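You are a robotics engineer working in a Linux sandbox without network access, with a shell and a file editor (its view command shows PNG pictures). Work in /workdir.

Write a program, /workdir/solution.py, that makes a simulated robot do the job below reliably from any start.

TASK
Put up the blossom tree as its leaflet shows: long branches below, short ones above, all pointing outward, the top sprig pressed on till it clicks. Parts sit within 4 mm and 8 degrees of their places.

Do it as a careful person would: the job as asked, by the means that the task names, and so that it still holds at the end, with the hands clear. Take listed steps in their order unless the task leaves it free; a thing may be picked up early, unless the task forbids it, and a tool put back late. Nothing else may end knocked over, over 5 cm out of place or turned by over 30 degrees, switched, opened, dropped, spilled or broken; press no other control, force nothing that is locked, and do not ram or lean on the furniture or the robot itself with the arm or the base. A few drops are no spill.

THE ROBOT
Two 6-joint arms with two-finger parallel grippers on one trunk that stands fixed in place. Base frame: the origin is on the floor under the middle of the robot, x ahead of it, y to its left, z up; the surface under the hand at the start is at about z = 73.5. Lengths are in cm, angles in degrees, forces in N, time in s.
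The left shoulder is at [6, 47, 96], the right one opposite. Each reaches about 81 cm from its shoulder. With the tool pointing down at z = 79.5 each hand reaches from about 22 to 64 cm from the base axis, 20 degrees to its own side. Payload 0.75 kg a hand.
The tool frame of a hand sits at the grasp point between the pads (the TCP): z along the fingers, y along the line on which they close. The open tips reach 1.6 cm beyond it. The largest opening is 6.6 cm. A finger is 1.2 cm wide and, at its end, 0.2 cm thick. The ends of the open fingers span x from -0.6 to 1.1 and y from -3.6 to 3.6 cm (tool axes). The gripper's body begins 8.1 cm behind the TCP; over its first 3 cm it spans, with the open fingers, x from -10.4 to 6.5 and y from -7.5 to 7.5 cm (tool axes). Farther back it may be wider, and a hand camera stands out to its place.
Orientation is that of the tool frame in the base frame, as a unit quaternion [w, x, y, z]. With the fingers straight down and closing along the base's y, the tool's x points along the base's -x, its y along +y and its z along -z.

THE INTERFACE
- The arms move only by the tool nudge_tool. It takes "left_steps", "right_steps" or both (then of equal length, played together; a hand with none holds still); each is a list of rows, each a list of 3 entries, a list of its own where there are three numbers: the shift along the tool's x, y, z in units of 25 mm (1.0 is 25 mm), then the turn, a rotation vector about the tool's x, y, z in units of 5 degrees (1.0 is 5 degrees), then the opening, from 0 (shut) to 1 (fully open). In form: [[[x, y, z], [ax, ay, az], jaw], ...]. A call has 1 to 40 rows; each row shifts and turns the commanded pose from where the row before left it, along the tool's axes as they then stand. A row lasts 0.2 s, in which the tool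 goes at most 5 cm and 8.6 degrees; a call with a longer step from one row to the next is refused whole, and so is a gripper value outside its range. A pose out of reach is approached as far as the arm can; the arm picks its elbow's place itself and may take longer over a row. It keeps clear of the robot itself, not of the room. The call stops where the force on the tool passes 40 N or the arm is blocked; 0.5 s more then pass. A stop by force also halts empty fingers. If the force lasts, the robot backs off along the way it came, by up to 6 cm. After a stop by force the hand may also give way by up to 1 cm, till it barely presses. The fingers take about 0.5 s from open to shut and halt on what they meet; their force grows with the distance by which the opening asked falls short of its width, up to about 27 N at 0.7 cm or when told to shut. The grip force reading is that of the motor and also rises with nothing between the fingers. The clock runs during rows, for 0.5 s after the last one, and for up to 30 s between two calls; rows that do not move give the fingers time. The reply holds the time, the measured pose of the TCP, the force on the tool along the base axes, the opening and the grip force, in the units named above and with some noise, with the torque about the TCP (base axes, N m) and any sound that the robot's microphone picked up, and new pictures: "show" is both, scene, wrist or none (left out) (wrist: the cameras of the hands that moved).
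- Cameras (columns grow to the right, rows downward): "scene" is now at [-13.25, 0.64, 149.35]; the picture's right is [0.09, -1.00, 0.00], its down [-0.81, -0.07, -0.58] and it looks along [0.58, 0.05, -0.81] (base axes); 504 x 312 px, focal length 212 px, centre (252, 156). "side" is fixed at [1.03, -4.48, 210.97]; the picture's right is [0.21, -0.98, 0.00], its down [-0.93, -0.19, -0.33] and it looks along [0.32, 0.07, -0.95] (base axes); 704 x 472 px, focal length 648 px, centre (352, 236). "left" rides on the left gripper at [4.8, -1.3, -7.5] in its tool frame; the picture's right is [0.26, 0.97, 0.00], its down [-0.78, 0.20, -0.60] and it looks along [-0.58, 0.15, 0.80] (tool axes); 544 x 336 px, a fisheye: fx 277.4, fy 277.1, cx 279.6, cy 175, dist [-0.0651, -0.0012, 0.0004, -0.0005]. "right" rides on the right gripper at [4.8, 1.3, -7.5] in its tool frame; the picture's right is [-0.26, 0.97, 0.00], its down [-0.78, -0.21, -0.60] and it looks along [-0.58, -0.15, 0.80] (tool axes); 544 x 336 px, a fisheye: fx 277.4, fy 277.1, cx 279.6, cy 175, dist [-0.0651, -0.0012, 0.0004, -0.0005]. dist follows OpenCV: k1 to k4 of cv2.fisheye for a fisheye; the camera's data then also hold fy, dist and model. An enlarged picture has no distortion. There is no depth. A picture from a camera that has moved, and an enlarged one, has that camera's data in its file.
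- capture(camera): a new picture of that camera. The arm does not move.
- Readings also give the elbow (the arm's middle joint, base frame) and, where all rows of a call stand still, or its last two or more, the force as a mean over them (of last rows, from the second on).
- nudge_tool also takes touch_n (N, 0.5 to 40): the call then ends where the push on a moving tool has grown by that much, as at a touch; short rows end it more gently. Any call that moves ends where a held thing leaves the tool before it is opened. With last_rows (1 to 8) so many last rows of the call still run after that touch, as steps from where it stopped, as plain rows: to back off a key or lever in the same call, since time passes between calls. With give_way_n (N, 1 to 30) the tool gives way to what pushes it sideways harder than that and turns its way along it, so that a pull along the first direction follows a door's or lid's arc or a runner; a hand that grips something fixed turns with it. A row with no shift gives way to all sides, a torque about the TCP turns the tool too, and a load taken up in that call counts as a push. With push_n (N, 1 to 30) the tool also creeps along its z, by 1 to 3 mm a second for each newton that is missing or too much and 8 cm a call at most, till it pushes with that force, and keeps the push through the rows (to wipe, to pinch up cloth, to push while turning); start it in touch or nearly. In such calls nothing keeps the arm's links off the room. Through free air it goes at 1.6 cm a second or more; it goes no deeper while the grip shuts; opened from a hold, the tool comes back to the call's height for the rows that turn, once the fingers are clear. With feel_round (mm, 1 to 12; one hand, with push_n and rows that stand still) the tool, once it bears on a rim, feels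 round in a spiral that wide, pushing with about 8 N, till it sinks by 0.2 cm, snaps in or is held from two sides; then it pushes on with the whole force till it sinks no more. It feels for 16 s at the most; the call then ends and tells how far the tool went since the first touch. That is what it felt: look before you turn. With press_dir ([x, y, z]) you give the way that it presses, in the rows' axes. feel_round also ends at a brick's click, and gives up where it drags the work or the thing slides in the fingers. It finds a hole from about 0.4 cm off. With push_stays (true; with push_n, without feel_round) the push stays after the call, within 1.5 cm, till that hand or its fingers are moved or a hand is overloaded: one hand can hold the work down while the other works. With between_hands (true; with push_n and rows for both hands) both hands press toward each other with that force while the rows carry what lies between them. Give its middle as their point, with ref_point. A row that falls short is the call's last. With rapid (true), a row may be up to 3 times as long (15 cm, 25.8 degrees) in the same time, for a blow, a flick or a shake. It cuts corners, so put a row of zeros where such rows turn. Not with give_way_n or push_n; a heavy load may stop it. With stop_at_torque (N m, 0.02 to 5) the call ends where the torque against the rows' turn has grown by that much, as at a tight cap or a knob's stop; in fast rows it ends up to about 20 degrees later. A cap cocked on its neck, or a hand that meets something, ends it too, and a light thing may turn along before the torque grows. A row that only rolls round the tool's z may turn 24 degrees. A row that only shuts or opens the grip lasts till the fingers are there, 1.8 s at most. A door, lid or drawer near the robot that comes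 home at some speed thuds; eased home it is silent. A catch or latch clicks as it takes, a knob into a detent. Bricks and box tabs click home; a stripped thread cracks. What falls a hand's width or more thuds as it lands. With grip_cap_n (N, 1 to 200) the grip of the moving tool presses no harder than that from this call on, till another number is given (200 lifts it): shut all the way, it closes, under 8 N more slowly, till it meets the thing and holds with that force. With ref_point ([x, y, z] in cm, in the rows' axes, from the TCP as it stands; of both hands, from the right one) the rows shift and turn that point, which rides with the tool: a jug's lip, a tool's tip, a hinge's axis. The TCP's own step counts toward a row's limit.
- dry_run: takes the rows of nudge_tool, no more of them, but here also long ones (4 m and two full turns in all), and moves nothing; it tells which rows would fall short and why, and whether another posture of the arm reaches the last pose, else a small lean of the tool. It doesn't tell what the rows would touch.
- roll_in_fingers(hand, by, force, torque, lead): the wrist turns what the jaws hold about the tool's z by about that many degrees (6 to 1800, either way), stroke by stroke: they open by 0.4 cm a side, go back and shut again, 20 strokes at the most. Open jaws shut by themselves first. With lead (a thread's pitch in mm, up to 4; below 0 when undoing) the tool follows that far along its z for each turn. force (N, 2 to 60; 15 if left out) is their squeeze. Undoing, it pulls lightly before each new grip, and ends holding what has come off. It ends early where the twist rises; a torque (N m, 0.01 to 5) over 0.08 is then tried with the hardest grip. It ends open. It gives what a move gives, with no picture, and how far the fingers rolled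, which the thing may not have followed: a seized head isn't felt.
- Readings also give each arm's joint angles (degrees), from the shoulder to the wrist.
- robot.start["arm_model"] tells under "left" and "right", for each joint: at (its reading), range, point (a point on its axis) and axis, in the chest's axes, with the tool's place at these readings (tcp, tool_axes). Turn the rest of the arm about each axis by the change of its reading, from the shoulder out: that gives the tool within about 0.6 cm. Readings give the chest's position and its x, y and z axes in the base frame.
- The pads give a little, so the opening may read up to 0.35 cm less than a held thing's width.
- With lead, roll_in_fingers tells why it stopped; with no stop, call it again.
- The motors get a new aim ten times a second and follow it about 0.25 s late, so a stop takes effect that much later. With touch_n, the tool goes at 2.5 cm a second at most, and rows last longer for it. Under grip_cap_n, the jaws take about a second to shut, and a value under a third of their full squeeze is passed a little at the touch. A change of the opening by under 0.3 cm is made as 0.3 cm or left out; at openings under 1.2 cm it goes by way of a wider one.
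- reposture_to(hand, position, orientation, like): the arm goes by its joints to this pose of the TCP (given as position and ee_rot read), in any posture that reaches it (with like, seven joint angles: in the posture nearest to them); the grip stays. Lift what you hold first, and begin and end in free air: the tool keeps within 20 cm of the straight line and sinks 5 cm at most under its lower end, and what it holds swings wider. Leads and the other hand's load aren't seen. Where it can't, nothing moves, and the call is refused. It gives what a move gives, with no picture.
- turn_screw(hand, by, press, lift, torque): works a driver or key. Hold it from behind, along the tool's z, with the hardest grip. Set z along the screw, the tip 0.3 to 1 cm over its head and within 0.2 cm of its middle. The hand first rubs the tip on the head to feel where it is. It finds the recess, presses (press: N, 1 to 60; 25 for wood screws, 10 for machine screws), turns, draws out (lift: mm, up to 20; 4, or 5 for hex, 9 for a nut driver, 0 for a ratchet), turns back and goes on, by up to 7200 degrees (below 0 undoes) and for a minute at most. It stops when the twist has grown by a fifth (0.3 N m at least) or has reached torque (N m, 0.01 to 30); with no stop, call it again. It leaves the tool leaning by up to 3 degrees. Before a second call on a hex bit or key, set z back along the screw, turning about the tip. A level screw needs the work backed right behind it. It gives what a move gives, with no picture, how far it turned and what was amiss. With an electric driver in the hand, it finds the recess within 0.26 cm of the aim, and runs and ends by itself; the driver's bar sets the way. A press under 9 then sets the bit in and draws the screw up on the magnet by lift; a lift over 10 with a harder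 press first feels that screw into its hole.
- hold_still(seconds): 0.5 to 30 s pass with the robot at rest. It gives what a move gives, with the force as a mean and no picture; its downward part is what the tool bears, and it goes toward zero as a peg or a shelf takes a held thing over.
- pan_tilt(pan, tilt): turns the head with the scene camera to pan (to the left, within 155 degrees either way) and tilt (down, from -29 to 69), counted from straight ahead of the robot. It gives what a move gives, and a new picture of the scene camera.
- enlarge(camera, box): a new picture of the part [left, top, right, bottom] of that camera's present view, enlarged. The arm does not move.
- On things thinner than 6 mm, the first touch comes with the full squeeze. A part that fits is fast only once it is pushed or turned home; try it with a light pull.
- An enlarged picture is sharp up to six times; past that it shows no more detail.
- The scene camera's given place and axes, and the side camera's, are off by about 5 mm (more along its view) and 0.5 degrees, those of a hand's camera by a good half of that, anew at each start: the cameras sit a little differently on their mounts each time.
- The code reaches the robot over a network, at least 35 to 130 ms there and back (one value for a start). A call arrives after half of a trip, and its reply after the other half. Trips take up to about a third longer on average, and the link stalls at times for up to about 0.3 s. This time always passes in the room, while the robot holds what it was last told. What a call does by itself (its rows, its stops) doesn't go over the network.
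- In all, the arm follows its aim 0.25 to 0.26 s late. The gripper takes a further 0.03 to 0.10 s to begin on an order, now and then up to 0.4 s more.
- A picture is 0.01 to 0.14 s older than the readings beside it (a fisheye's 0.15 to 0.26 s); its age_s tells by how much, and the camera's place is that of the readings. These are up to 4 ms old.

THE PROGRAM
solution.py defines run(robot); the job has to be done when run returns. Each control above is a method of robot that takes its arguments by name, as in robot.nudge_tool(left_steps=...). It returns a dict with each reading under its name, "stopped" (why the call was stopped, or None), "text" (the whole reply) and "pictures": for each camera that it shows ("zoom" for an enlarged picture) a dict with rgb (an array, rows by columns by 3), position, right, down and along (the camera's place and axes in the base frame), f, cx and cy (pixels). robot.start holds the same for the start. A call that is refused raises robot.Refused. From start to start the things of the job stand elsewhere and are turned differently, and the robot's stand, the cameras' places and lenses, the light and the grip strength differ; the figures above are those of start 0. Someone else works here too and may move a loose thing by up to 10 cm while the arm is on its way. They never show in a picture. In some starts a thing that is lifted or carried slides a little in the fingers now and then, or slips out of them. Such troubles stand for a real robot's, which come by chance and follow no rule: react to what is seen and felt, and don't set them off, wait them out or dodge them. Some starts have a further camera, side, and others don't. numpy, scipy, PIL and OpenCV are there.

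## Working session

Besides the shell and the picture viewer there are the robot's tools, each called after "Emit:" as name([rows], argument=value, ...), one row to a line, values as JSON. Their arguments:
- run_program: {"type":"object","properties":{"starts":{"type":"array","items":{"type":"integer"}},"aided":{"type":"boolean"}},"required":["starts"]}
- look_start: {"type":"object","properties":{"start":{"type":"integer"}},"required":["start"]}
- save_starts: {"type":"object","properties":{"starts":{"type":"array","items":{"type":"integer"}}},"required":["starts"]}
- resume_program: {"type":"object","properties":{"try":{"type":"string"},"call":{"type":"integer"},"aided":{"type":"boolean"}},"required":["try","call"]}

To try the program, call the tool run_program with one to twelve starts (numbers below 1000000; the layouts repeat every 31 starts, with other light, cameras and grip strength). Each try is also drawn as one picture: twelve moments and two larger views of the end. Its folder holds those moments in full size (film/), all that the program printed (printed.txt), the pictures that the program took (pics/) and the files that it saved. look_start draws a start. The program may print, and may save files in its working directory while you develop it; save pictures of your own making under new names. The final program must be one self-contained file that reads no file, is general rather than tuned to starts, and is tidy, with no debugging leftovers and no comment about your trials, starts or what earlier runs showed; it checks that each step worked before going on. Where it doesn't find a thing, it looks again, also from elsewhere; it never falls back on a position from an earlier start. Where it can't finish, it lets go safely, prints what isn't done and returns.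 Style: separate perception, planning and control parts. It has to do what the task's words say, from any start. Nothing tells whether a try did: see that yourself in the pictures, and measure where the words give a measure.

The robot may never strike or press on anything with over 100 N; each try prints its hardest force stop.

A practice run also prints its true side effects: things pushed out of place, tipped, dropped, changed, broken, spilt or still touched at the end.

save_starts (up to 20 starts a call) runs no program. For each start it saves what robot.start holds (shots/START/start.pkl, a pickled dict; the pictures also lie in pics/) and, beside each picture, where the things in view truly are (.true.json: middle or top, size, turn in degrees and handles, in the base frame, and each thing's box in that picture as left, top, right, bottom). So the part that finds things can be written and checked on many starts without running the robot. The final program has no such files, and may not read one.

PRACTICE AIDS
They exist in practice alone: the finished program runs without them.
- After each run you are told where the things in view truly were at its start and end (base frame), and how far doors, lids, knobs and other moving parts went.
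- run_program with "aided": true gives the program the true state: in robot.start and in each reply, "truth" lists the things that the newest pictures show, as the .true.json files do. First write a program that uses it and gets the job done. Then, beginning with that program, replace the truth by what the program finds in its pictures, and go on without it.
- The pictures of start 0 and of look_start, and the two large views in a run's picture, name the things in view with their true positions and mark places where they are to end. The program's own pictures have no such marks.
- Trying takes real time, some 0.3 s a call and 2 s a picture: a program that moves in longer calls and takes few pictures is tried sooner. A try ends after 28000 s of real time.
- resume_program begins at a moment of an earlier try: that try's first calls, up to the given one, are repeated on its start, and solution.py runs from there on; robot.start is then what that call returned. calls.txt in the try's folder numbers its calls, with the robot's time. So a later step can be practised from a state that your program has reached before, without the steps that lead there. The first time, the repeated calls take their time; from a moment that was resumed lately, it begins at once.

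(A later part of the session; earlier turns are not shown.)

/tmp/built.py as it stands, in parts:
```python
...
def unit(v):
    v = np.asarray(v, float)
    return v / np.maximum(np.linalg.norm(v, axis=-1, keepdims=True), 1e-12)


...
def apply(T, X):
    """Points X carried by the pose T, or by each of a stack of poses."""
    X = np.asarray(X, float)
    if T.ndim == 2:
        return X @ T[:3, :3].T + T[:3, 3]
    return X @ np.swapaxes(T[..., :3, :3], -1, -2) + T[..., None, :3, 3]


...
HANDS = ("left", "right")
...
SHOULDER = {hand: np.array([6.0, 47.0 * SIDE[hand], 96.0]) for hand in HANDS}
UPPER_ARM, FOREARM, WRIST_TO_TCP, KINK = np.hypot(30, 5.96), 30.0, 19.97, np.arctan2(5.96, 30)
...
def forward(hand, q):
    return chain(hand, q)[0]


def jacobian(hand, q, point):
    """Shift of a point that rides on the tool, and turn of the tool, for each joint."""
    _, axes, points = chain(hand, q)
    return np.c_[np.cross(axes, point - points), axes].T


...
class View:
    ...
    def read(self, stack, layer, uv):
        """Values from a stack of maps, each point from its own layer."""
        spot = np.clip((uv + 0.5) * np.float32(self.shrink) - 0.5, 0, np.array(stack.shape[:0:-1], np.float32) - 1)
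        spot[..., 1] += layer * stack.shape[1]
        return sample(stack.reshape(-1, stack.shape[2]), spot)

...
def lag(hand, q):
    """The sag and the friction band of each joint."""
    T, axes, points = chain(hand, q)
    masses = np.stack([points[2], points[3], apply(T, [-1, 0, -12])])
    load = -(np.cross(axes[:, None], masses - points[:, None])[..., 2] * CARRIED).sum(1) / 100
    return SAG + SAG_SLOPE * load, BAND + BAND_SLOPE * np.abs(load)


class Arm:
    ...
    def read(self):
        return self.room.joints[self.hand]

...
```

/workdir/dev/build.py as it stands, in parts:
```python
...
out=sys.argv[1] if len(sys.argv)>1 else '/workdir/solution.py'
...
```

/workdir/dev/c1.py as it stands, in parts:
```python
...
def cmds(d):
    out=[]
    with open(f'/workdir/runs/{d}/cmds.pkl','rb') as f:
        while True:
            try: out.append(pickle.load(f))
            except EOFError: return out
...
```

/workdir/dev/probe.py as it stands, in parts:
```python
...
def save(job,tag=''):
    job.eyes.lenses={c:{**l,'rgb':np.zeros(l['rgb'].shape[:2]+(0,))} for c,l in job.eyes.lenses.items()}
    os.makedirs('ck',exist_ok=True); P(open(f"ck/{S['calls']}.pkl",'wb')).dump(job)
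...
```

```bash
cd /workdir && cat > dev/p14.py <<'E'
import pickle,sys,numpy as np
from p1 import *
np.set_printoptions(precision=2,suppress=True,linewidth=220,sign=' ',floatmode='fixed')
def load(run):
    f=open(f'runs/{run}/cmds.pkl','rb'); out=[]
    while True:
        try: out.append(pickle.load(f))
        except EOFError: return out
if __name__=='__main__':
    a,b=int(sys.argv[2]),int(sys.argv[3])
    for c in load(sys.argv[1]):
        if a<=c['call']<=b:
            d=np.degrees; sag,band=lag(c['hand'],c['read'])
            print(c['call'],c['hand'][0],c['by'][:6].ljust(6),len(c['aims']),'aim',d(c['aims'][-1]),'(aim-read-sag)/band',(c['aims'][-1]-c['read']-sag)/band,'moved',d(c['read']-c['read0']),'extra',d(c['extra']))
    print('band',d(band),'sag',d(sag))
E
dev/py dev/p14.py 049_start76 327 383; dev/py dev/p14.py 049_start129 573 629
```

```text
327 l follow 5 aim [ 40.37  46.85  35.31  -7.56  91.39 115.86] (aim-read-sag)/band [-2.26 -0.18  3.07  3.34 -7.04  2.39] moved [-31.52   3.03 -44.61  82.29  51.20 114.60] extra [-0.00 -0.00  0.00 -0.00 -0.00  0.00]
328 r follow 5 aim [  71.25   46.52   68.86  -94.12   39.71 -146.88] (aim-read-sag)/band [-0.50  1.07 -1.69  2.15 -2.24 -1.89] moved [ 44.96  16.41 -13.21  44.20 115.63  -2.10] extra [-0.00 -0.00  0.00  0.00  0.00 -0.00]
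332 l follow 2 aim [ 39.39  48.38  32.84  -5.28  93.53 115.94] (aim-read-sag)/band [ -1.77  -0.38   4.39   2.12 -15.17   2.28] moved [-1.01  1.70 -3.38  2.30  2.92  0.00] extra [-0.12 -0.34  0.48  0.10 -0.23  0.08]
336 l follow 2 aim [ 39.29  46.53  35.07  -5.09  92.20 116.51] (aim-read-sag)/band [ -2.08  -2.83   6.93   1.04 -21.23   2.76] moved [-0.02 -0.10  1.19  0.29 -0.91  0.50] extra [-0.16 -0.80  1.20  0.11 -0.87  0.08]
337 l settle 5 aim [ 39.29  46.17  35.07  -5.17  91.87 116.64] (aim-read-sag)/band [-2.08 -2.13  3.70  1.29 -8.81  2.93] moved [-0.00 -0.87  1.32 -0.10 -1.20  0.10] extra [-0.16 -1.16  1.20  0.04 -1.20  0.21]
338 l settle 5 aim [ 39.23  46.41  35.00  -5.17  92.32 116.70] (aim-read-sag)/band [-2.35 -1.99  3.81  2.23 -8.39  1.30] moved [ 0.00  0.15 -0.12 -0.10  0.41  0.30] extra [-0.22 -0.91  1.13  0.03 -0.75  0.27]
339 l settle 5 aim [ 39.17  46.55  35.01  -5.11  92.48 116.54] (aim-read-sag)/band [ -2.17  -2.13   4.32  -0.05 -10.15   0.94] moved [-0.11  0.24 -0.19  0.30  0.28 -0.10] extra [-0.28 -0.77  1.14  0.10 -0.59  0.11]
340 l settle 5 aim [ 39.18  46.53  35.07  -5.25  92.44 116.46] (aim-read-sag)/band [ -2.19  -2.81   7.37   1.44 -24.03   2.38] moved [ 0.02  0.46 -1.19 -0.29  0.94 -0.30] extra [-0.27 -0.80  1.20 -0.05 -0.63  0.03]
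341 l follow 5 aim [ 39.41  45.74  37.80  -5.19  89.61 117.03] (aim-read-sag)/band [ -1.08  -1.91   4.55   0.14 -12.91   2.19] moved [-0.02 -1.45  3.88  0.19 -3.59  0.60] extra [-0.27 -1.15  1.20  0.02 -1.20  0.15]
345 l follow 2 aim [ 39.71  49.61  29.61  -5.61  95.76 115.57] (aim-read-sag)/band [  0.06  -0.49   5.32  -2.06 -17.31  -2.21] moved [ 0.03  2.87 -8.50 -0.19  6.45 -0.80] extra [-0.27 -1.15  1.20  0.02 -1.20  0.15]
349 l follow 4 aim [ 39.49  49.68  31.13  -5.37  95.05 115.53] (aim-read-sag)/band [ -0.92  -1.07   7.31   0.20 -20.80  -1.11] moved [ 0.01  0.49  0.71  0.00 -0.48 -0.20] extra [-0.27 -1.10  1.20 -0.07 -1.20 -0.08]
350 l settle 5 aim [ 39.21  48.14  31.13  -5.32  95.05 115.88] (aim-read-sag)/band [ -2.17  -2.95   7.06   0.67 -20.80   2.52] moved [ 0.00 -0.19  0.10  0.00 -0.00 -0.20] extra [-0.27 -1.20  1.20 -0.07 -1.20 -0.04]
351 l settle 5 aim [ 39.21  48.14  31.13  -5.29  95.05 116.06] (aim-read-sag)/band [ -2.14  -2.90   6.85   0.95 -19.47   1.75] moved [-0.00 -0.04  0.09 -0.00 -0.09  0.30] extra [-0.27 -1.20  1.20 -0.05 -1.20  0.15]
352 l settle 5 aim [ 39.22  48.14  31.13  -5.27  95.05 116.04] (aim-read-sag)/band [ -2.05  -3.29  10.07   0.29 -33.83   2.92] moved [-0.02  0.28 -1.30  0.09  1.01 -0.20] extra [-0.27 -1.20  1.20 -0.02 -1.20  0.12]
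353 l settle 5 aim [ 39.24  48.14  31.13  -5.30  95.05 116.15] (aim-read-sag)/band [ -2.01  -2.95   7.54  -1.10 -20.87   3.68] moved [ 0.01 -0.25  1.02  0.10 -0.90  0.00] extra [-0.25 -1.20  1.20 -0.06 -1.20  0.24]
354 l follow 6 aim [ 39.52  47.47  34.34  -5.59  92.57 116.76] (aim-read-sag)/band [-0.82 -1.70  3.61  0.05 -6.29  2.41] moved [ 0.01 -1.58  4.81 -0.40 -3.51  0.80] extra [-0.24 -1.20  1.20 -0.17 -1.20  0.35]
358 l follow 2 aim [ 39.64  50.55  27.67  -5.59  97.12 115.69] (aim-read-sag)/band [ -0.35  -0.81   6.23  -0.02 -19.58  -1.39] moved [ 0.02  2.46 -7.73  0.01  5.49 -0.50] extra [-0.24 -1.20  1.20 -0.17 -1.20  0.35]
362 l follow 4 aim [ 39.61  48.27  30.88  -5.54  95.25 115.73] (aim-read-sag)/band [-0.44 -1.76  3.10  0.53 -4.68 -1.12] moved [-0.01 -1.61  4.48 -0.00 -2.91  0.00] extra [-0.24 -1.20  1.20 -0.17 -1.20  0.07]
363 l settle 5 aim [ 39.29  48.72  30.64  -5.54  95.91 116.03] (aim-read-sag)/band [ -1.76  -2.32   5.37   0.59 -14.76   1.54] moved [-0.02  0.87 -1.16 -0.01  1.37 -0.10] extra [-0.24 -0.74  0.96 -0.17 -0.54  0.07]
364 l settle 5 aim [ 39.33  48.57  30.88  -5.45  95.61 116.04] (aim-read-sag)/band [ -2.13  -3.24   7.53   3.29 -25.15   2.28] moved [ 0.13  0.51 -0.64 -0.19  0.44 -0.10] extra [-0.19 -0.89  1.20 -0.08 -0.84  0.08]
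365 l settle 5 aim [ 39.29  48.27  30.88  -5.23  95.25 116.12] (aim-read-sag)/band [ -2.35  -2.67   5.99   1.52 -18.40   2.16] moved [ 0.00 -0.72  0.63  0.40 -0.85  0.10] extra [-0.24 -1.20  1.20  0.14 -1.20  0.16]
366 l settle 5 aim [ 39.24  48.27  30.88  -5.29  95.25 116.13] (aim-read-sag)/band [ -2.43  -3.29   8.41   1.01 -28.16   3.56] moved [-0.03  0.45 -0.98 -0.01  0.69 -0.20] extra [-0.29 -1.20  1.20  0.08 -1.20  0.17]
367 l follow 6 aim [ 39.37  47.58  34.13  -5.46  92.75 116.79] (aim-read-sag)/band [ -1.77  -2.11   6.14   1.43 -23.78   1.93] moved [-0.02 -1.55  4.16 -0.21 -2.82  0.90] extra [-0.32 -1.20  1.20  0.03 -1.20  0.32]
371 l follow 2 aim [ 39.45  50.59  27.62  -5.49  97.20 115.68] (aim-read-sag)/band [ -1.35  -0.46   4.62   1.15 -14.32  -2.11] moved [-0.01  1.84 -5.89 -0.00  3.79 -0.50] extra [-0.32 -1.20  1.20  0.03 -1.20  0.32]
375 l follow 3 aim [ 39.47  48.34  30.95  -5.43  95.33 115.71] (aim-read-sag)/band [ -1.18  -2.96   8.32   1.45 -28.33  -0.61] moved [-0.02 -0.46  1.83  0.03 -0.89 -0.20] extra [-0.32 -1.10  1.20  0.03 -1.11 -0.02]
376 l settle 5 aim [ 39.22  48.24  30.95  -5.42  95.24 116.06] (aim-read-sag)/band [ -2.30  -2.93   6.90   0.86 -22.21   2.43] moved [ 0.01 -0.12  0.58  0.07 -0.52 -0.10] extra [-0.32 -1.20  1.20  0.03 -1.20  0.03]
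377 l settle 5 aim [ 39.24  48.24  30.95  -5.45  95.24 116.19] (aim-read-sag)/band [ -2.13  -3.42   8.44   1.32 -27.78   1.26] moved [-0.03  0.36 -0.62 -0.08  0.40  0.30] extra [-0.30 -1.20  1.20 -0.00 -1.20  0.16]
378 l settle 5 aim [ 39.27  48.24  30.95  -5.42  95.24 116.10] (aim-read-sag)/band [ -2.28  -2.99   7.27   1.69 -20.49   4.03] moved [ 0.07 -0.32  0.48 -0.01 -0.52 -0.50] extra [-0.27 -1.20  1.20  0.02 -1.20  0.08]
379 l settle 5 aim [ 39.25  48.24  30.95  -5.39  95.24 116.37] (aim-read-sag)/band [ -2.38  -2.63   6.22   1.99 -16.33   1.80] moved [ 0.01 -0.26  0.43  0.00 -0.29  0.60] extra [-0.29 -1.20  1.20  0.06 -1.20  0.34]
380 l follow 6 aim [ 39.41  47.58  34.19  -5.36  92.83 116.72] (aim-read-sag)/band [ -1.66  -2.29   6.55   3.25 -23.56   0.14] moved [-0.00 -0.91  3.09 -0.10 -1.90  0.60] extra [-0.31 -1.18  1.20  0.09 -1.11  0.19]
band [ 0.23  0.72  0.41  0.10  0.07  0.15] sag [ 0.00 -1.36 -0.56 -0.10  0.00  0.00]
573 r follow 5 aim [ 22.44  49.73  46.78  58.38  79.55  88.73] (aim-read-sag)/band [-0.87 -1.14  6.40  2.38 -6.39 -7.79] moved [-32.45  26.84 -75.36 121.50  49.50 -28.10] extra [ 0.00 -0.00  0.00 -0.00  0.00  0.00]
574 l follow 1 aim [ 61.58  35.95  75.01 -84.73  28.30   5.57] (aim-read-sag)/band [-0.10  0.27  1.18 -7.84 -6.96  4.47] moved [  1.38   4.72  -5.85 -14.69  -5.28 -90.90] extra [-0.00 -0.00  0.00 -0.00 -0.00 -0.00]
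578 r follow 2 aim [ 22.05  47.45  48.39  58.52  78.11  87.39] (aim-read-sag)/band [ -1.56  -3.99   7.45   2.65 -15.12  -8.05] moved [-0.22 -0.29  1.10 -0.00 -0.81 -1.30] extra [ 0.00 -0.48  0.00  0.08  0.00 -0.41]
582 r follow 1 aim [ 21.96  46.84  49.85  58.62  77.03  86.19] (aim-read-sag)/band [ -1.84  -3.42   6.62   2.72 -12.36  -7.38] moved [-0.03 -1.04  1.80  0.10 -1.28 -1.30] extra [-0.09 -1.20  0.84  0.08 -0.71 -0.86]
583 r settle 5 aim [ 21.96  48.28  50.21  58.74  76.96  86.13] (aim-read-sag)/band [-1.98 -0.48  4.63  4.19 -8.74 -5.16] moved [ 0.03 -0.69  1.18 -0.09 -0.33 -0.40] extra [-0.09 -1.20  1.20  0.19 -0.78 -0.93]
584 r settle 5 aim [ 21.87  48.37  50.21  58.91  77.12  86.34] (aim-read-sag)/band [ -1.54  -0.62   5.37   3.23 -10.76  -5.73] moved [-0.19  0.19 -0.30  0.30  0.30  0.30] extra [-0.18 -1.11  1.20  0.36 -0.63 -0.72]
585 r settle 5 aim [ 21.91  48.33  50.21  58.87  77.06  86.34] (aim-read-sag)/band [-2.58 -0.53  4.63  2.99 -6.10 -5.71] moved [ 0.28 -0.10  0.31 -0.00 -0.39  0.00] extra [-0.14 -1.15  1.20  0.32 -0.68 -0.71]
586 r settle 5 aim [ 21.76  48.37  50.21  58.84  77.28  86.35] (aim-read-sag)/band [-1.79 -0.43  3.59  3.62 -4.34 -4.35] moved [-0.34 -0.04  0.43 -0.12  0.09 -0.20] extra [-0.30 -1.12  1.20  0.29 -0.46 -0.71]
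587 r follow 4 aim [ 22.30  48.93  51.08  59.19  76.70  85.17] (aim-read-sag)/band [ 0.58  0.27  3.77 -1.12 -2.91 -3.50] moved [-0.00  0.07  0.80  1.00 -0.68 -1.30] extra [-0.22 -1.05  1.10  0.34 -0.31 -0.56]
591 r follow 2 aim [ 22.56  47.09  48.15  57.75  77.92  87.95] (aim-read-sag)/band [ 0.75 -2.34  0.49  0.14 -2.51  2.98] moved [ 0.22  0.04 -1.59 -1.60  1.19  1.80] extra [-0.22 -1.05  1.10  0.34 -0.31 -0.56]
595 r follow 1 aim [ 21.95  48.85  48.09  58.70  78.19  86.94] (aim-read-sag)/band [-1.50 -0.66  2.40  1.73 -2.54 -3.75] moved [-0.10  0.55 -0.85  0.72  0.27  0.00] extra [-0.10 -1.05  0.76  0.21 -0.27  0.04]
596 r settle 5 aim [ 21.94  48.75  49.35  58.62  78.06  86.94] (aim-read-sag)/band [-1.96 -0.59  5.42  4.17 -7.13 -6.42] moved [ 0.10 -0.16  0.02 -0.41  0.20  0.40] extra [-0.11 -1.16  1.20  0.13 -0.26  0.04]
597 r settle 5 aim [ 21.86  48.76  49.35  58.83  77.93  86.34] (aim-read-sag)/band [-1.49 -0.10  3.49  1.99 -5.07 -4.39] moved [-0.18 -0.35  0.79  0.51 -0.28 -0.90] extra [-0.19 -1.15  1.20  0.35 -0.39 -0.56]
598 r settle 5 aim [ 21.91  49.01  49.22  58.69  78.00  86.37] (aim-read-sag)/band [-1.42 -0.52  4.92  3.75 -5.80 -4.17] moved [ 0.04  0.56 -0.71 -0.39  0.12  0.00] extra [-0.14 -0.90  1.08  0.20 -0.32 -0.52]
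599 r settle 5 aim [ 21.94  48.86  49.35  58.81  77.98  86.41] (aim-read-sag)/band [-2.29 -0.56  4.42  2.69 -2.91 -2.61] moved [ 0.22 -0.12  0.33  0.27 -0.23 -0.20] extra [-0.11 -1.04  1.20  0.32 -0.34 -0.49]
600 r follow 4 aim [ 21.81  49.30  50.33  59.04  77.39  85.27] (aim-read-sag)/band [-1.68 -0.32  4.63 -5.89 -5.79 -3.56] moved [-0.27  0.27  0.90  1.41 -0.38 -1.00] extra [-0.24 -1.10  1.20  0.26 -0.20 -0.32]
604 r follow 2 aim [ 22.13  47.98  47.18  58.31  79.22  87.88] (aim-read-sag)/band [-0.29 -2.42  4.75  0.42 -9.46 -2.14] moved [ 0.00  0.20 -3.20 -1.60  2.09  2.40] extra [-0.24 -1.10  1.20  0.26 -0.20 -0.32]
608 r follow 3 aim [ 22.29  47.41  49.20  58.27  77.81  86.66] (aim-read-sag)/band [  0.45  -3.11   7.44   0.98 -12.54  -7.61] moved [-0.01 -0.08  0.92 -0.11 -1.19 -0.40] extra [-0.24 -1.10  1.20  0.22 -0.58 -0.42]
609 r settle 5 aim [ 21.83  48.85  49.20  58.54  77.64  86.26] (aim-read-sag)/band [-1.75 -0.85  4.33  4.25 -2.92 -3.59] moved [ 0.05 -0.19  1.28 -0.18 -0.86 -1.00] extra [-0.24 -1.10  1.20  0.22 -0.75 -0.82]
610 r settle 5 aim [ 21.87  48.75  49.20  58.71  78.07  86.56] (aim-read-sag)/band [-1.81 -1.47  7.19  3.35 -9.32 -6.91] moved [ 0.06  0.35 -1.18  0.28  0.89  0.80] extra [-0.19 -1.20  1.20  0.38 -0.32 -0.52]
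611 r settle 5 aim [ 21.88  48.75  49.20  58.67  77.87  86.31] (aim-read-sag)/band [-2.66 -0.57  4.73  2.42 -3.43 -5.29] moved [ 0.20 -0.66  1.01  0.09 -0.62 -0.50] extra [-0.19 -1.20  1.20  0.34 -0.52 -0.78]
612 r settle 5 aim [ 21.74  48.80  49.20  58.57  78.11  86.40] (aim-read-sag)/band [-1.72 -0.69  5.32  4.39 -9.89 -6.01] moved [-0.35  0.13 -0.24 -0.37  0.70  0.20] extra [-0.32 -1.15  1.20  0.24 -0.28 -0.68]
613 r follow 5 aim [ 22.32  49.24  50.20  59.02  77.12  85.03] (aim-read-sag)/band [ 0.58 -0.28  5.27  1.25 -6.79 -7.13] moved [ 0.04  0.15  1.02  0.88 -1.22 -1.20] extra [-0.21 -1.20  1.20  0.40 -0.53 -0.73]
617 r follow 2 aim [ 22.44  47.41  47.23  57.99  78.61  87.67] (aim-read-sag)/band [ 0.65 -2.95  3.64  2.53 -7.04 -1.52] moved [ 0.11  0.10 -2.29 -1.20  1.51  1.80] extra [-0.21 -1.20  1.20  0.40 -0.53 -0.73]
621 r follow 2 aim [ 22.04  47.42  49.02  58.83  78.00  86.50] (aim-read-sag)/band [-1.20 -2.78  4.39  3.46 -4.20 -4.63] moved [ 0.02 -0.12  1.48  0.71 -0.82 -0.70] extra [-0.12 -1.20  1.20  0.46 -0.56 -0.48]
622 r settle 5 aim [ 21.91  48.86  49.02  58.75  78.23  86.46] (aim-read-sag)/band [-2.21 -1.02  4.97  1.98 -7.52 -4.25] moved [ 0.11  0.17 -0.24  0.12  0.47 -0.10] extra [-0.12 -1.20  1.20  0.38 -0.33 -0.53]
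623 r settle 5 aim [ 21.81  48.86  49.02  58.58  78.13  86.49] (aim-read-sag)/band [-2.44 -0.86  5.03  4.73 -5.26 -6.74] moved [-0.06 -0.12 -0.02 -0.54 -0.26  0.40] extra [-0.23 -1.20  1.20  0.21 -0.43 -0.50]
624 r settle 5 aim [ 21.73  48.86  49.02  58.79  78.21  86.24] (aim-read-sag)/band [-2.44 -0.79  5.08  2.51 -4.19 -5.76] moved [-0.07 -0.04 -0.02  0.52  0.01 -0.40] extra [-0.30 -1.20  1.20  0.42 -0.34 -0.75]
625 r settle 5 aim [ 21.71  48.86  49.02  58.65  78.29  86.26] (aim-read-sag)/band [ -1.41  -1.71   7.53   2.79 -14.42  -6.24] moved [-0.26  0.67 -1.01 -0.19  0.81  0.10] extra [-0.32 -1.20  1.20  0.27 -0.26 -0.73]
626 r follow 4 aim [ 22.33  47.91  50.01  58.91  77.06  84.90] (aim-read-sag)/band [  0.41  -2.93   8.22   4.80 -13.34  -9.33] moved [ 0.20 -0.07  0.71 -0.01 -1.31 -0.90] extra [-0.16 -1.20  1.20  0.26 -0.76 -0.77]
band [ 0.23  0.72  0.41  0.14  0.07  0.15] sag [ 0.00 -1.37 -0.57  0.35  0.01  0.00]
```

```bash
cd /workdir && cat > dev/p15.py <<'E'
import re,sys,glob,collections
from p14 import *
rows=[]
for d in sorted(sum((glob.glob(f'runs/{p}_*/') for p in sys.argv[1:]),[])):
    try: L=open(d+'log.txt').read().splitlines(); C={c['call']:c for c in load(d.split('/')[1])}
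    except FileNotFoundError: continue
    ent=0
    for i,l in enumerate(L):
        m=re.match(r'\[(\d+) \d+s\]\s*(\w+) ?(.*)',l)
        if not m: continue
        if m[2]=='enter': ent=1
        if m[2]=='settle' and ent:
            ent=0; s=re.match(r'(\S+) (\S+)d -> (\S+) (\S+)d in (\d+)',m[3]); c=C.get(int(m[1])); n=C.get(int(m[1])+1)
            nxt=[re.match(r'\[(\d+) \d+s\]\s*(\w+)',x) for x in L[i+1:i+14]]; nxt=[x[2] for x in nxt if x and x[2] in('enter','fix','SETBACK')]
            if c and n: rows.append([float(s[1]),float(s[3]),int(s[5]),np.degrees(c['read'][2]),np.degrees(c['read'][4]),np.degrees(np.abs(n['extra']).max()),nxt[0]=='fix' if nxt else 1])
R=np.array(rows,float); print(len(R))
for lo,hi in ((0,40),(40,50),(50,60),(60,75),(75,100),(100,180)):
    k=(R[:,3]>=lo)&(R[:,3]<hi); print(lo,hi,k.sum(),'start',R[k,0].mean().round(2),'end',np.percentile(R[k,1],[50,90,100]),'calls',R[k,2].mean().round(1),'sat',(R[k,5]>1.19).mean().round(2),'in',R[k,6].mean().round(2))
for lo,hi in ((0,.07),(.07,.12),(.12,.17),(.17,.25),(.25,1)):
    k=(R[:,1]>=lo)&(R[:,1]<hi); print(lo,hi,k.sum(),'in',R[k,6].mean().round(2),'sat',(R[k,5]>1.19).mean().round(2))
print(R[R[:,6]==0])
E
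dev/py dev/p15.py 040 041 042 043 044 045 046 047 048 049 050 052
```

```text
473
0 40 40 start 0.33 end [ 0.16  0.49  0.71] calls 3.8 sat 0.12 in 0.85
40 50 107 start 0.22 end [ 0.13  0.27  0.58] calls 3.5 sat 0.08 in 0.93
50 60 105 start 0.21 end [ 0.08  0.30  0.59] calls 3.2 sat 0.04 in 0.99
60 75 115 start 0.17 end [ 0.07  0.23  0.36] calls 3.0 sat 0.01 in 0.97
75 100 83 start 0.18 end [ 0.07  0.19  0.29] calls 2.9 sat 0.01 in 0.96
100 180 23 start 0.17 end [ 0.07  0.17  0.21] calls 2.9 sat 0.04 in 1.0
0 0.07 168 in 0.99 sat 0.02
0.07 0.12 104 in 0.97 sat 0.02
0.12 0.17 78 in 1.0 sat 0.01
0.17 0.25 75 in 0.91 sat 0.05
0.25 1 48 in 0.81 sat 0.23
[[  0.11   0.21   4.00  60.29  52.19   0.34   0.00]
 [  0.50   0.56   4.00  37.22  62.70   0.97   0.00]
 [  0.16   0.44   4.00  45.58  71.38   0.38   0.00]
 [  0.37   0.09   4.00  69.22  19.81   1.05   0.00]
 [  0.33   0.09   4.00  92.31 -27.30   0.55   0.00]
 [  0.40   0.17   4.00  49.31  77.58   1.10   0.00]
 [  0.30   0.22   4.00  48.10  78.18   1.20   0.00]
 [  0.50   0.28   4.00  47.59  78.81   1.20   0.00]
 [  0.18   0.28   4.00  46.50  79.32   1.20   0.00]
 [  0.24   0.23   4.00  32.62  94.13   1.20   0.00]
 [  0.49   0.71   4.00  28.63  96.52   1.20   0.00]
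 [  0.64   0.57   4.00  28.03  97.23   1.20   0.00]
 [  0.67   0.67   4.00  28.98  96.39   1.20   0.00]
 [  0.46   0.06   2.00  48.02  60.90   0.36   0.00]
 [  0.14   0.21   4.00  76.49  29.19   0.46   0.00]
 [  0.07   0.09   4.00  41.69  45.39   0.23   0.00]
 [  0.17   0.39   4.00  50.53 -57.71   1.20   0.00]
 [  0.65   0.22   4.00  29.82  85.42   0.63   0.00]
 [  0.50   0.23   4.00  66.69  51.09   0.53   0.00]
 [  0.09   0.28   4.00  81.99  44.70   0.37   0.00]]
```

```bash
cd /workdir && cat src/b_arm.py src/a_math.py | head -190; ls dev; ls runs | cut -d_ -f1 | uniq -c | tail -20
```

```text
from a_math import *

HANDS = ("left", "right")
OTHER = {"left": "right", "right": "left"}
SIDE = {"left": 1.0, "right": -1.0}
SHOULDER = {hand: np.array([6.0, 47.0 * SIDE[hand], 96.0]) for hand in HANDS}
UPPER_ARM, FOREARM, WRIST_TO_TCP, KINK = np.hypot(30, 5.96), 30.0, 19.97, np.arctan2(5.96, 30)
JOINT_LOW = np.radians([-171, -100, 27, -170, -100, -170])
JOINT_HIGH = np.radians([171, 68, 165, 170, 121, 170])
FULL_OPENING = 6.6


def chain(hand, q):
    """Tool pose, joint axes and points on them, for one or many sets of joint angles."""
    q, s = np.asarray(q, float), -SIDE[hand]
    A = spin(2, s * q[..., 0])
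    B = A @ spin(1, q[..., 1] + q[..., 2])
    C = B @ spin(2, s * q[..., 3])
    R = C @ spin(1, q[..., 4]) @ spin(2, s * q[..., 5])
    elbow = SHOULDER[hand] + UPPER_ARM * (A @ spin(1, q[..., 1] + KINK))[..., 2]
    wrist = elbow + FOREARM * B[..., 2]
    T = np.zeros(q.shape[:-1] + (4, 4))
    T[..., :3, :3], T[..., :3, 3], T[..., 3, 3] = R, wrist + WRIST_TO_TCP * R[..., 2], 1
    shoulder = np.broadcast_to(SHOULDER[hand], elbow.shape)
    axes = np.stack([s * A[..., 2], A[..., 1], A[..., 1], s * B[..., 2], C[..., 1], s * R[..., 2]], -2)
    return T, axes, np.stack([shoulder, shoulder, elbow, wrist, wrist, wrist], -2)


def forward(hand, q):
    return chain(hand, q)[0]


def jacobian(hand, q, point):
    """Shift of a point that rides on the tool, and turn of the tool, for each joint."""
    _, axes, points = chain(hand, q)
    return np.c_[np.cross(axes, point - points), axes].T


def inverse(hand, T):
    """Both wrist postures (axis -2) for one or many tool poses; out of reach, the elbow is straight."""
    s = -SIDE[hand]
    w = T[..., :3, 3] - WRIST_TO_TCP * T[..., :3, 2] - SHOULDER[hand]
    heading = np.arctan2(w[..., 1], w[..., 0])
    bend = np.arccos(np.clip(((w * w).sum(-1) - UPPER_ARM ** 2 - FOREARM ** 2) / (2 * UPPER_ARM * FOREARM), -1, 1))
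    lean = (np.arctan2(np.hypot(w[..., 0], w[..., 1]), w[..., 2])
            - np.arctan2(FOREARM * np.sin(bend), UPPER_ARM + FOREARM * np.cos(bend)))
    M = np.swapaxes(spin(2, heading) @ spin(1, lean + bend), -1, -2) @ T[..., :3, :3]
    q = np.stack([s * heading, lean - KINK, bend + KINK, s * np.arctan2(M[..., 1, 2], M[..., 0, 2]),
                  np.arccos(np.clip(M[..., 2, 2], -1, 1)), s * np.arctan2(M[..., 2, 1], -M[..., 2, 0])], -1)
    return np.stack([q, wrap(q * [1, 1, 1, 1, -1, 1] + [0, 0, 0, np.pi, 0, np.pi])], -2)


def nearest_posture(hand, T, like):
    """The joint angles for tool poses T that lie nearest to the angles `like`."""
    like = np.asarray(like)[..., None, :]
    both = like + wrap(inverse(hand, T) - like)
    cost = np.abs(both - like).sum(-1)
    return np.where((cost[..., 0] <= cost[..., 1])[..., None], both[..., 0, :], both[..., 1, :])


def in_range(q, degrees_over=0.0):
    return ((q > JOINT_LOW - np.radians(degrees_over)) & (q < JOINT_HIGH + np.radians(degrees_over))).all(-1)


def camera_mount(hand):
    """Where a hand's camera nominally sits in the tool frame."""
    s = SIDE[hand]
    return frame([4.8, -1.28 * s, -7.48], [-0.5776, 0.153 * s, 0.8018], [0.2566 * s, 0.9665, 0])
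from contextlib import suppress
from typing import NamedTuple
import numpy as np
import cv2
from scipy import ndimage
from scipy.spatial.transform import Rotation

UP = np.array([0.0, 0.0, 1.0])
RANDOM = np.random.default_rng(0)


def unit(v):
    v = np.asarray(v, float)
    return v / np.maximum(np.linalg.norm(v, axis=-1, keepdims=True), 1e-12)


def norm(v):
    return float(np.linalg.norm(v))


def pose(R=None, p=None):
    T = np.eye(4)
    if R is not None:
        T[:3, :3] = R
    if p is not None:
        T[:3, 3] = p
    return T


def shift(x=0.0, y=0.0, z=0.0):
    return pose(p=[x, y, z])


def rot(v):
    return Rotation.from_rotvec(v).as_matrix()


def rotvec(R):
    return Rotation.from_matrix(R).as_rotvec()


def spin(axis, angle):
    """Rotation matrix, or a stack of them, about a coordinate axis; radians."""
    angle = np.asarray(angle, float)
    i, j = (axis + 1) % 3, (axis + 2) % 3
    R = np.zeros(angle.shape + (3, 3))
    R[..., axis, axis] = 1
    R[..., i, i] = R[..., j, j] = np.cos(angle)
    R[..., j, i] = np.sin(angle)
    R[..., i, j] = -R[..., j, i]
    return R


def turn(axis, degrees):
    return pose(spin(axis, np.radians(degrees)))


def upright(rows):
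    """A stack of poses from rows of x, y, z and yaw in degrees."""
    rows = np.asarray(rows, float)
    T = np.tile(np.eye(4), (len(rows), 1, 1))
    T[:, :3, :3], T[:, :3, 3] = spin(2, np.radians(rows[:, 3])), rows[:, :3]
    return T


def inv(T):
    R = np.swapaxes(T[..., :3, :3], -1, -2)
    out = np.zeros_like(T)
    out[..., :3, :3] = R
    out[..., :3, 3] = -(R @ T[..., :3, 3:])[..., 0]
    out[..., 3, 3] = 1
    return out


def apply(T, X):
    """Points X carried by the pose T, or by each of a stack of poses."""
    X = np.asarray(X, float)
    if T.ndim == 2:
        return X @ T[:3, :3].T + T[:3, 3]
    return X @ np.swapaxes(T[..., :3, :3], -1, -2) + T[..., None, :3, 3]


def frame(p, z, x_hint):
    z = unit(z)
    x = unit(np.asarray(x_hint, float) - z * np.dot(x_hint, z))
    return pose(np.c_[x, np.cross(z, x), z], p)


def apart(A, B, at=(0, 0, 0)):
    """Distance (cm) at a point of the frames, and angle (degrees), between two poses."""
    return norm(apply(A, at) - apply(B, at)), np.degrees(norm(rotvec(A[:3, :3].T @ B[:3, :3])))


def blend(A, B, t):
    return pose(A[:3, :3] @ rot(t * rotvec(A[:3, :3].T @ B[:3, :3])), A[:3, 3] + t * (B[:3, 3] - A[:3, 3]))


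def moved(T, step, about):
    """T shifted by step[:3] and turned by the rotation vector step[3:] about a point."""
    R = rot(step[3:])
    return pose(R @ T[:3, :3], R @ (T[:3, 3] - about) + about + step[:3])


def wrap(angle):
    return (angle + np.pi) % (2 * np.pi) - np.pi


def yaw_of(T):
    return np.degrees(np.arctan2(T[1, 0], T[0, 0]))


def spread(cm, degrees):
    """Six sizes: for the shifts along, and the turns about, the three axes."""
    return np.r_[np.broadcast_to(cm, 3), np.radians(np.broadcast_to(degrees, 3))]
P.json
__pycache__
armdata0.pkl
b1.py
balls.py
base.py
branch_fit.pkl
build.py
c1.py
c2.py
c3.py
c4.py
c5.py
cal1.py
cal2.py
cal3.py
cal4.py
carve.py
carve2.py
carved.pkl
colfit.py
collect1.py
colours.py
d1.py
d10.py
d2.py
d3.py
d4.py
d5.py
d6.py
d7.py
d8.py
d9.py
data.py
e_kit_param.py
ed.py
exp1.py
exp2.py
exp3.py
exp4.py
feas.py
fit0.pkl
labels.pkl
labels2.pkl
lagstat.py
layouts.py
lint.py
mont.py
obs_big.pkl
p1.py
p10.py
p11.py
p12.py
p13.py
p14.py
p15.py
p2.py
p3.py
p4.py
p5.py
p6.py
p7.py
p8.py
p9.py
pfit.py
pfit2.py
pix.pkl
pool.pkl
probe.py
py
q.py
rest.py
room10.pkl
room12.pkl
room13.pkl
room16.pkl
room17.pkl
room19.pkl
room4.pkl
s1.py
s2.py
s3.py
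s4.py
s5.py
s6.py
s7.py
s8.py
shape0.py
t_poke.py
trunk_fit.pkl
use.sh
v1.pkl
vis.py
      1 035
     12 036
      1 037
      1 038
     12 039
     11 040
      1 041
     12 042
      1 043
      1 045
      1 046
      1 047
     12 048
     12 049
     12 050
     12 051
      1 052
      1 053
      1 054
      1 055
```

```bash
cd /workdir && cat > dev/q.py <<'E'
import json,numpy as np
from p1 import *
np.set_printoptions(precision=2,suppress=True,linewidth=220,sign=' ',floatmode='fixed')
d='runs/051_start340/pics/'
J=lambda i: json.load(open(f'{d}{i:03d}_zoom.json'))
print(J(159)); print(J(160))
def ray(j):
    w,h=j.get('width',0),j.get('height',0); return np.array(j['position']),np.array(j['along'])
ids=[159,164,173,177,187,191,201,205,214]
for i in ids:
    l,r=J(i),J(i+1)
    print(i,np.array(l['position']),np.array(l['along']),np.array(l['right']),'|',np.array(r['position']),np.array(r['along']),np.array(r['right']))
E
dev/py dev/q.py; sed -n 1,80p src/j_eyes.py
```

```text
{'position': [41.45, -14.27, 95.37], 'right': [-0.5208, -0.3301, -0.7873], 'down': [-0.0, 0.9222, -0.3867], 'along': [0.8537, -0.2014, -0.4803], 'f': 467.0, 'cx': 190.2, 'cy': 156.4, 'age_s': 0.209}
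{'position': [46.28, -33.14, 91.73], 'right': [-0.8088, 0.5842, -0.0669], 'down': [0.1508, 0.3161, 0.9367], 'along': [0.5684, 0.7475, -0.3438], 'f': 737.7, 'cx': 41.1, 'cy': 176.7, 'age_s': 0.187}
159 [ 41.45 -14.27  95.37] [ 0.85 -0.20 -0.48] [-0.52 -0.33 -0.79] | [ 46.28 -33.14  91.73] [ 0.57  0.75 -0.34] [-0.81  0.58 -0.07]
164 [ 41.40 -14.22  94.98] [ 0.86 -0.21 -0.47] [-0.52 -0.34 -0.79] | [ 46.32 -33.12  91.75] [ 0.57  0.75 -0.34] [-0.81  0.58 -0.07]
173 [ 41.42 -14.18  94.01] [ 0.86 -0.21 -0.45] [-0.50 -0.34 -0.80] | [ 46.43 -33.03  91.81] [ 0.57  0.75 -0.34] [-0.81  0.58 -0.07]
177 [ 41.25 -13.65  94.52] [ 0.85 -0.24 -0.48] [-0.53 -0.30 -0.79] | [ 46.44 -33.02  91.81] [ 0.57  0.75 -0.34] [-0.81  0.58 -0.07]
187 [ 41.44 -13.85  94.20] [ 0.85 -0.24 -0.46] [-0.52 -0.32 -0.80] | [ 46.45 -32.96  91.75] [ 0.57  0.75 -0.34] [-0.81  0.58 -0.07]
191 [ 41.19 -13.95  94.34] [ 0.84 -0.26 -0.47] [-0.53 -0.30 -0.79] | [ 46.45 -32.95  91.75] [ 0.57  0.75 -0.34] [-0.81  0.58 -0.07]
201 [ 41.15 -13.63  94.26] [ 0.84 -0.29 -0.45] [-0.53 -0.33 -0.78] | [ 46.46 -32.92  91.72] [ 0.57  0.75 -0.34] [-0.81  0.58 -0.07]
205 [ 41.33 -13.66  95.38] [ 0.84 -0.28 -0.47] [-0.54 -0.31 -0.78] | [ 46.46 -32.91  91.71] [ 0.57  0.75 -0.34] [-0.81  0.58 -0.07]
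214 [ 41.16 -13.74  94.29] [ 0.84 -0.28 -0.46] [-0.53 -0.31 -0.79] | [ 46.47 -32.89  91.71] [ 0.57  0.75 -0.34] [-0.81  0.58 -0.07]
from g_world import *

HEAD_PAN, HEAD_TILT, TILE = -3, 50, (105, 65)
GOOD_MATCH, CLOSE_MATCH = 0.55, 0.78
LEAST_EDGE = {"pot": 25, "trunk": 20, "long": 4.5, "short": 4.0, "sprig": 2.5}


class Eyes:
    """Takes pictures, and finds and follows the things of the kit in them."""

    def __init__(self, robot, room):
        self.robot, self.room = robot, room
        self.lenses = {camera: robot.start["pictures"][camera] for camera in HANDS}
        self.tints = {camera: [] for camera in (*HANDS, "scene")}

    def turn_head(self, pan=0.0, tilt=0.0):
        self.lenses["scene"] = self.robot.pan_tilt(pan=HEAD_PAN + pan, tilt=HEAD_TILT + tilt)["pictures"]["scene"]

    def eye(self, camera):
        lens, room = self.lenses[camera], self.room
        base = room.tool(camera) @ camera_mount(camera) if camera in HANDS else frame(lens["position"], lens["along"], lens["right"])
        return base @ room.belief.value[camera]

    def spots(self, camera, points):
        """Where points lie in the camera's plain picture."""
        lens, X = self.lenses[camera], apply(inv(self.eye(camera)), points)
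        radius = np.hypot(X[:, 0], X[:, 1]) + 1e-9
        angle = np.minimum(np.arctan2(radius, X[:, 2]), 1.4)
        bent = angle * (1 + lens["dist"][0] * angle ** 2 + lens["dist"][1] * angle ** 4) if camera in HANDS else np.tan(angle)
        return [lens["cx"], lens["cy"]] + X[:, :2] * (lens["f"] * bent / radius)[:, None]

    def enlarge(self, camera, box):
        return self.robot.enlarge(camera=camera, box=[int(edge) for edge in box])["pictures"]["zoom"]

    def view(self, camera, picture, distance):
        tint = board_tint(picture["rgb"])
        self.tints[camera] += [] if tint is None else [tint]
        tint = np.median(self.tints[camera] or self.tints["scene"] or [BOARD_TINT], 0)
        return View(picture, camera, tint, distance, dict(self.room.joints), dict(self.room.openings))

    def shoot(self, camera, centre, radius):
        """An enlarged view of a ball of the room, in a list; empty if the camera does not face it."""
        eye, size = self.eye(camera), np.array(self.lenses[camera]["rgb"].shape[1::-1])
        distance = apply(inv(eye), centre)[2]
        if distance < 3:
            return []
        spots = self.spots(camera, apply(frame(centre, centre - eye[:3, 3], eye[:3, 0]), circle(radius, 0)))
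        rim = [60, 0] if camera in HANDS else [0, 0]
        low, high = np.maximum(spots.min(0), rim), np.minimum(spots.max(0), size - rim)
        if (high - low).min() < 20:
            return []
        return [self.view(camera, self.enlarge(camera, np.r_[low, high]), distance)]

    def panorama(self):
        """The whole table in one sharp view, joined from enlarged tiles of the scene camera."""
        spots = self.spots("scene", grid([22, 82], [-48, 40], [74, 84]))
        low, high = np.maximum(spots.min(0), 0), np.minimum(spots.max(0), self.lenses["scene"]["rgb"].shape[1::-1])
        corners = grid(*[np.linspace(a, b - size, int(np.ceil((b - a) / (size - 1)))).astype(int) for a, b, size in zip(low, high, TILE)])
        tiles = [self.enlarge("scene", np.r_[corner, corner + TILE]) for corner in corners]
        centres = np.array([[tile["cx"], tile["cy"]] for tile in tiles])
        centre = centres.max(0)
        size = (centre - centres.min(0) + tiles[0]["rgb"].shape[1::-1]).astype(int)
        rgb = np.zeros((size[1], size[0], 3), np.uint8)
        for tile, offset in zip(tiles, centre - centres):
            cv2.warpAffine(tile["rgb"], np.c_[np.eye(2), offset], size.tolist(), rgb, cv2.INTER_LINEAR, cv2.BORDER_TRANSPARENT)
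        return self.view("scene", {**tiles[0], "rgb": rgb, "cx": centre[0], "cy": centre[1]}, 98)

    def shots(self, views):
        return [(view, self.room.belief.camera(view)) for view in views]

    def fronts(self, view, without):
        """What may stand in front of a thing in this view."""
        return self.room.things(without, view.joints) + self.room.limbs(HANDS, view.joints, view.openings)

    def screens(self, views, without):
        return [view.screen(self.fronts(view, without) + [(BLOCKS, self.room.place(self.room.board))], camera) for view, camera in self.shots(views)]

    def best_fit(self, views, guesses, screens, prior=None):
        """Of guesses (model, pose), the one whose edges and colours suit best: score, model, pose, and edge lengths."""
        shots, fits = self.shots(views), []
```

```bash
cd /workdir && cat > dev/p16.py <<'E'
import re,sys,glob,collections
from p14 import *
rows=[]
for d in sorted(sum((glob.glob(f'runs/{p}_*/') for p in sys.argv[1:]),[])):
    try: C=load(d.split('/')[1]); L=open(d+'log.txt').read()
    except FileNotFoundError: continue
    anchors={h:[int(m[1]) for m in re.finditer(r'\[(\d+) \d+s\]\s*anchor '+h,L)] for h in HANDS}
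    group=[]
    for c in C+[dict(by='x')]:
        if c['by']=='settle': group.append(c); continue
        if len(group)>=2:
            g=group[0]; h=g['hand']; sense=np.sign(g['aims'][-1]-g['aims'][0]); sag,band=lag(h,g['read'])
            res=np.array([x['aims'][-1]-x['read']-sag-sense*band for x in group])
            T=forward(h,g['read']); J=jacobian(h,g['read'],apply(T,[0,0,-WRIST_TO_TCP])); radial=unit(apply(T,[0,0,-WRIST_TO_TCP])-SHOULDER[h])
            e=(J[:3]@res.T).T
            since=g['call']-max([a for a in anchors[h] if a<=g['call']],default=0)
            rows.append([np.degrees(g['read'][2]),*np.degrees(res.mean(0)),*np.degrees(res.std(0,ddof=1)),(e@radial).mean(),(e@radial).std(ddof=1),since,sense[2],int(d.split('start')[1][:-1]),h=='left'])
        group=[]
R=np.array(rows,float); np.save('/tmp/R.npy',R); print(len(R))
for lo,hi in ((0,35),(35,42),(42,50),(50,60),(60,75),(75,100),(100,180)):
  for s in (-1,1):
    k=(R[:,0]>=lo)&(R[:,0]<hi)&(R[:,16]==s)
    if k.sum()>1: print(lo,hi,s,k.sum(),'mean',R[k,1:7].mean(0),'sd',R[k,1:7].std(0),'noise',R[k,7:13].mean(0),'radial',np.array([R[k,13].mean(),R[k,13].std(),R[k,14].mean()]))
for lo,hi in ((0,10),(10,30),(30,60),(60,120),(120,250),(250,999)):
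    k=(R[:,15]>=lo)&(R[:,15]<hi); print('since',lo,hi,k.sum(),np.array([R[k,13].mean(),R[k,13].std()]))
k=np.abs(R[:,3])>1.3
print(R[k][:,[0,1,2,3,4,5,6,13,15,16,17,18]])
E
dev/py dev/p16.py 040 042 048 049 050 052
```

```text
466
0 35 1 18 mean [-0.09 -0.34  0.34 -0.05 -0.28  0.19] sd [ 0.13  0.62  1.26  0.17  0.66  0.27] noise [ 0.05  0.25  0.53  0.15  0.40  0.19] radial [-0.02  0.11  0.05]
35 42 1 36 mean [-0.06 -0.07 -0.15  0.00 -0.01  0.07] sd [ 0.12  0.37  0.66  0.25  0.42  0.32] noise [ 0.06  0.22  0.43  0.15  0.29  0.17] radial [ 0.02  0.08  0.05]
42 50 -1 6 mean [-0.01 -0.03  0.04  0.12 -0.18 -0.06] sd [ 0.09  0.19  0.35  0.61  0.15  0.59] noise [ 0.04  0.16  0.29  0.36  0.16  0.37] radial [-0.01  0.06  0.05]
42 50 1 76 mean [-0.08 -0.05 -0.07  0.02  0.00  0.01] sd [ 0.12  0.42  0.64  0.25  0.32  0.33] noise [ 0.07  0.19  0.35  0.17  0.24  0.19] radial [ 0.01  0.11  0.06]
50 60 -1 7 mean [ 0.05  0.19 -0.23 -0.06  0.02  0.19] sd [ 0.12  0.27  0.55  0.27  0.29  0.29] noise [ 0.06  0.12  0.26  0.17  0.31  0.14] radial [ 0.05  0.10  0.05]
50 60 1 94 mean [-0.06  0.06 -0.21  0.05  0.06  0.02] sd [ 0.11  0.27  0.44  0.27  0.28  0.30] noise [ 0.06  0.16  0.31  0.16  0.21  0.19] radial [ 0.04  0.09  0.06]
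60 75 -1 18 mean [ 0.02  0.07 -0.11  0.03  0.03  0.00] sd [ 0.15  0.28  0.45  0.17  0.16  0.30] noise [ 0.06  0.13  0.25  0.15  0.20  0.18] radial [ 0.03  0.11  0.06]
60 75 1 95 mean [-0.09  0.06 -0.11 -0.01  0.07  0.07] sd [ 0.11  0.21  0.32  0.25  0.24  0.27] noise [ 0.06  0.12  0.22  0.17  0.18  0.20] radial [ 0.03  0.08  0.05]
75 100 -1 26 mean [-0.04 -0.04 -0.05  0.04 -0.06 -0.05] sd [ 0.14  0.27  0.23  0.34  0.23  0.33] noise [ 0.06  0.11  0.15  0.22  0.12  0.18] radial [ 0.02  0.08  0.05]
75 100 1 60 mean [-0.06  0.02 -0.03  0.07 -0.06 -0.09] sd [ 0.13  0.28  0.34  0.32  0.23  0.34] noise [ 0.06  0.11  0.18  0.26  0.14  0.26] radial [ 0.01  0.10  0.06]
100 180 -1 17 mean [ 0.03  0.04 -0.28  0.01  0.06  0.01] sd [ 0.18  0.23  0.18  0.28  0.28  0.30] noise [ 0.06  0.10  0.11  0.17  0.14  0.19] radial [ 0.12  0.08  0.04]
100 180 1 13 mean [-0.16  0.12 -0.15  0.11  0.05 -0.25] sd [ 0.11  0.30  0.15  0.41  0.21  0.53] noise [ 0.11  0.08  0.11  0.30  0.14  0.29] radial [ 0.06  0.06  0.04]
since 0 10 2 [ 0.06  0.10]
since 10 30 15 [ 0.04  0.07]
since 30 60 20 [ 0.05  0.04]
since 60 120 72 [ 0.03  0.07]
since 120 250 153 [ 0.02  0.09]
since 250 999 204 [ 0.02  0.11]
[[ 39.69  -0.39   0.92  -1.77   0.79   1.48  -0.79   0.23 301.00   1.00  53.00   1.00]
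 [ 52.22  -0.18   0.38  -1.41   0.72   0.87  -0.96   0.26 314.00   1.00  53.00   1.00]
 [ 33.83   0.05   0.76  -1.82  -0.53   0.50   1.06   0.19 229.00   1.00  91.00   1.00]
 [ 41.45  -0.03  -0.88   1.47  -0.14  -0.82  -0.14  -0.20 212.00   1.00 128.00   0.00]
 [ 48.88  -0.22  -1.09   1.46   0.35  -0.47  -0.64  -0.25 581.00   1.00 129.00   0.00]
 [ 47.69  -0.18  -1.04   1.46   0.30  -0.30  -0.51  -0.24 594.00   1.00 129.00   0.00]
 [ 47.99  -0.23  -1.37   1.80   0.36  -0.39  -0.67  -0.30 607.00   1.00 129.00   0.00]
 [ 47.55  -0.26  -1.52   1.91   0.28  -0.49  -0.71  -0.31 620.00   1.00 129.00   0.00]
 [ 34.13  -0.28  -0.91   1.55   0.02  -0.83   0.13  -0.16 337.00   1.00  76.00   1.00]
 [ 28.82  -0.25  -1.46   2.80  -0.08  -1.59   0.26  -0.23 350.00   1.00  76.00   1.00]
 [ 29.02  -0.27  -1.36   2.37   0.06  -1.46   0.21  -0.19 363.00   1.00  76.00   1.00]
 [ 28.71  -0.29  -1.44   2.52   0.05  -1.45   0.21  -0.20 376.00   1.00  76.00   1.00]
 [ 49.89  -0.04   1.14  -1.72  -0.42  -0.84   0.76   0.30 316.00   1.00  78.00   0.00]
 [ 59.60  -0.22   1.05  -1.55  -0.05   0.92  -0.02   0.34 456.00   1.00 190.00   0.00]
 [ 36.11   0.07   0.61  -1.65   0.04  -0.97   0.48   0.19  71.00   1.00 198.00   0.00]]
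```

```bash
cd /workdir && cat > dev/q.py <<'E'
import numpy as np
np.set_printoptions(precision=2,suppress=True,linewidth=220,sign=' ',floatmode='fixed')
R=np.load('/tmp/R.npy')
for lo,hi in ((0,30),(30,60),(60,120),(120,200),(200,300),(300,450),(450,999)):
    k=(R[:,15]>=lo)&(R[:,15]<hi); print('since',lo,hi,k.sum(),R[k,1:7].mean(0),R[k,1:7].std(0),R[k,13].std().round(3))
E
dev/py dev/q.py; grep -c anchor runs/05[02]_*/log.txt; grep -h -A0 anchor runs/050_start87/log.txt
```

```text
since 0 30 17 [-0.06  0.06 -0.14  0.04  0.08  0.01] [ 0.08  0.14  0.32  0.24  0.22  0.26] 0.075
since 30 60 20 [-0.06  0.01 -0.23 -0.06  0.14  0.12] [ 0.11  0.21  0.33  0.25  0.21  0.30] 0.044
since 60 120 72 [-0.05 -0.04 -0.14  0.03 -0.05  0.04] [ 0.09  0.22  0.36  0.20  0.23  0.21] 0.07
since 120 200 105 [-0.06  0.03 -0.11 -0.01  0.05  0.05] [ 0.12  0.21  0.39  0.28  0.28  0.31] 0.082
since 200 300 89 [-0.06  0.04 -0.12  0.07  0.03 -0.07] [ 0.14  0.29  0.49  0.29  0.29  0.34] 0.099
since 300 450 111 [-0.08 -0.01 -0.09  0.05 -0.04  0.02] [ 0.16  0.43  0.68  0.29  0.40  0.35] 0.107
since 450 999 52 [-0.07 -0.02 -0.01 -0.01 -0.01 -0.00] [ 0.13  0.50  0.64  0.35  0.29  0.43] 0.125
runs/050_start115/log.txt:3
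runs/050_start190/log.txt:2
runs/050_start191/log.txt:6
runs/050_start198/log.txt:9
runs/050_start202/log.txt:5
runs/050_start50/log.txt:2
runs/050_start80/log.txt:5
runs/050_start85/log.txt:3
runs/050_start87/log.txt:3
runs/050_start88/log.txt:3
runs/050_start89/log.txt:5
runs/050_start92/log.txt:3
runs/052_start340/log.txt:5
[0 0s] anchor left [0. 0. 0. 0. 0. 0.]
[2 4s] anchor right [0. 0. 0. 0. 0. 0.]
--
[523 910s]   anchor right [-0.26 -0.18 -0.12 -0.07  0.47 -0.12]
```

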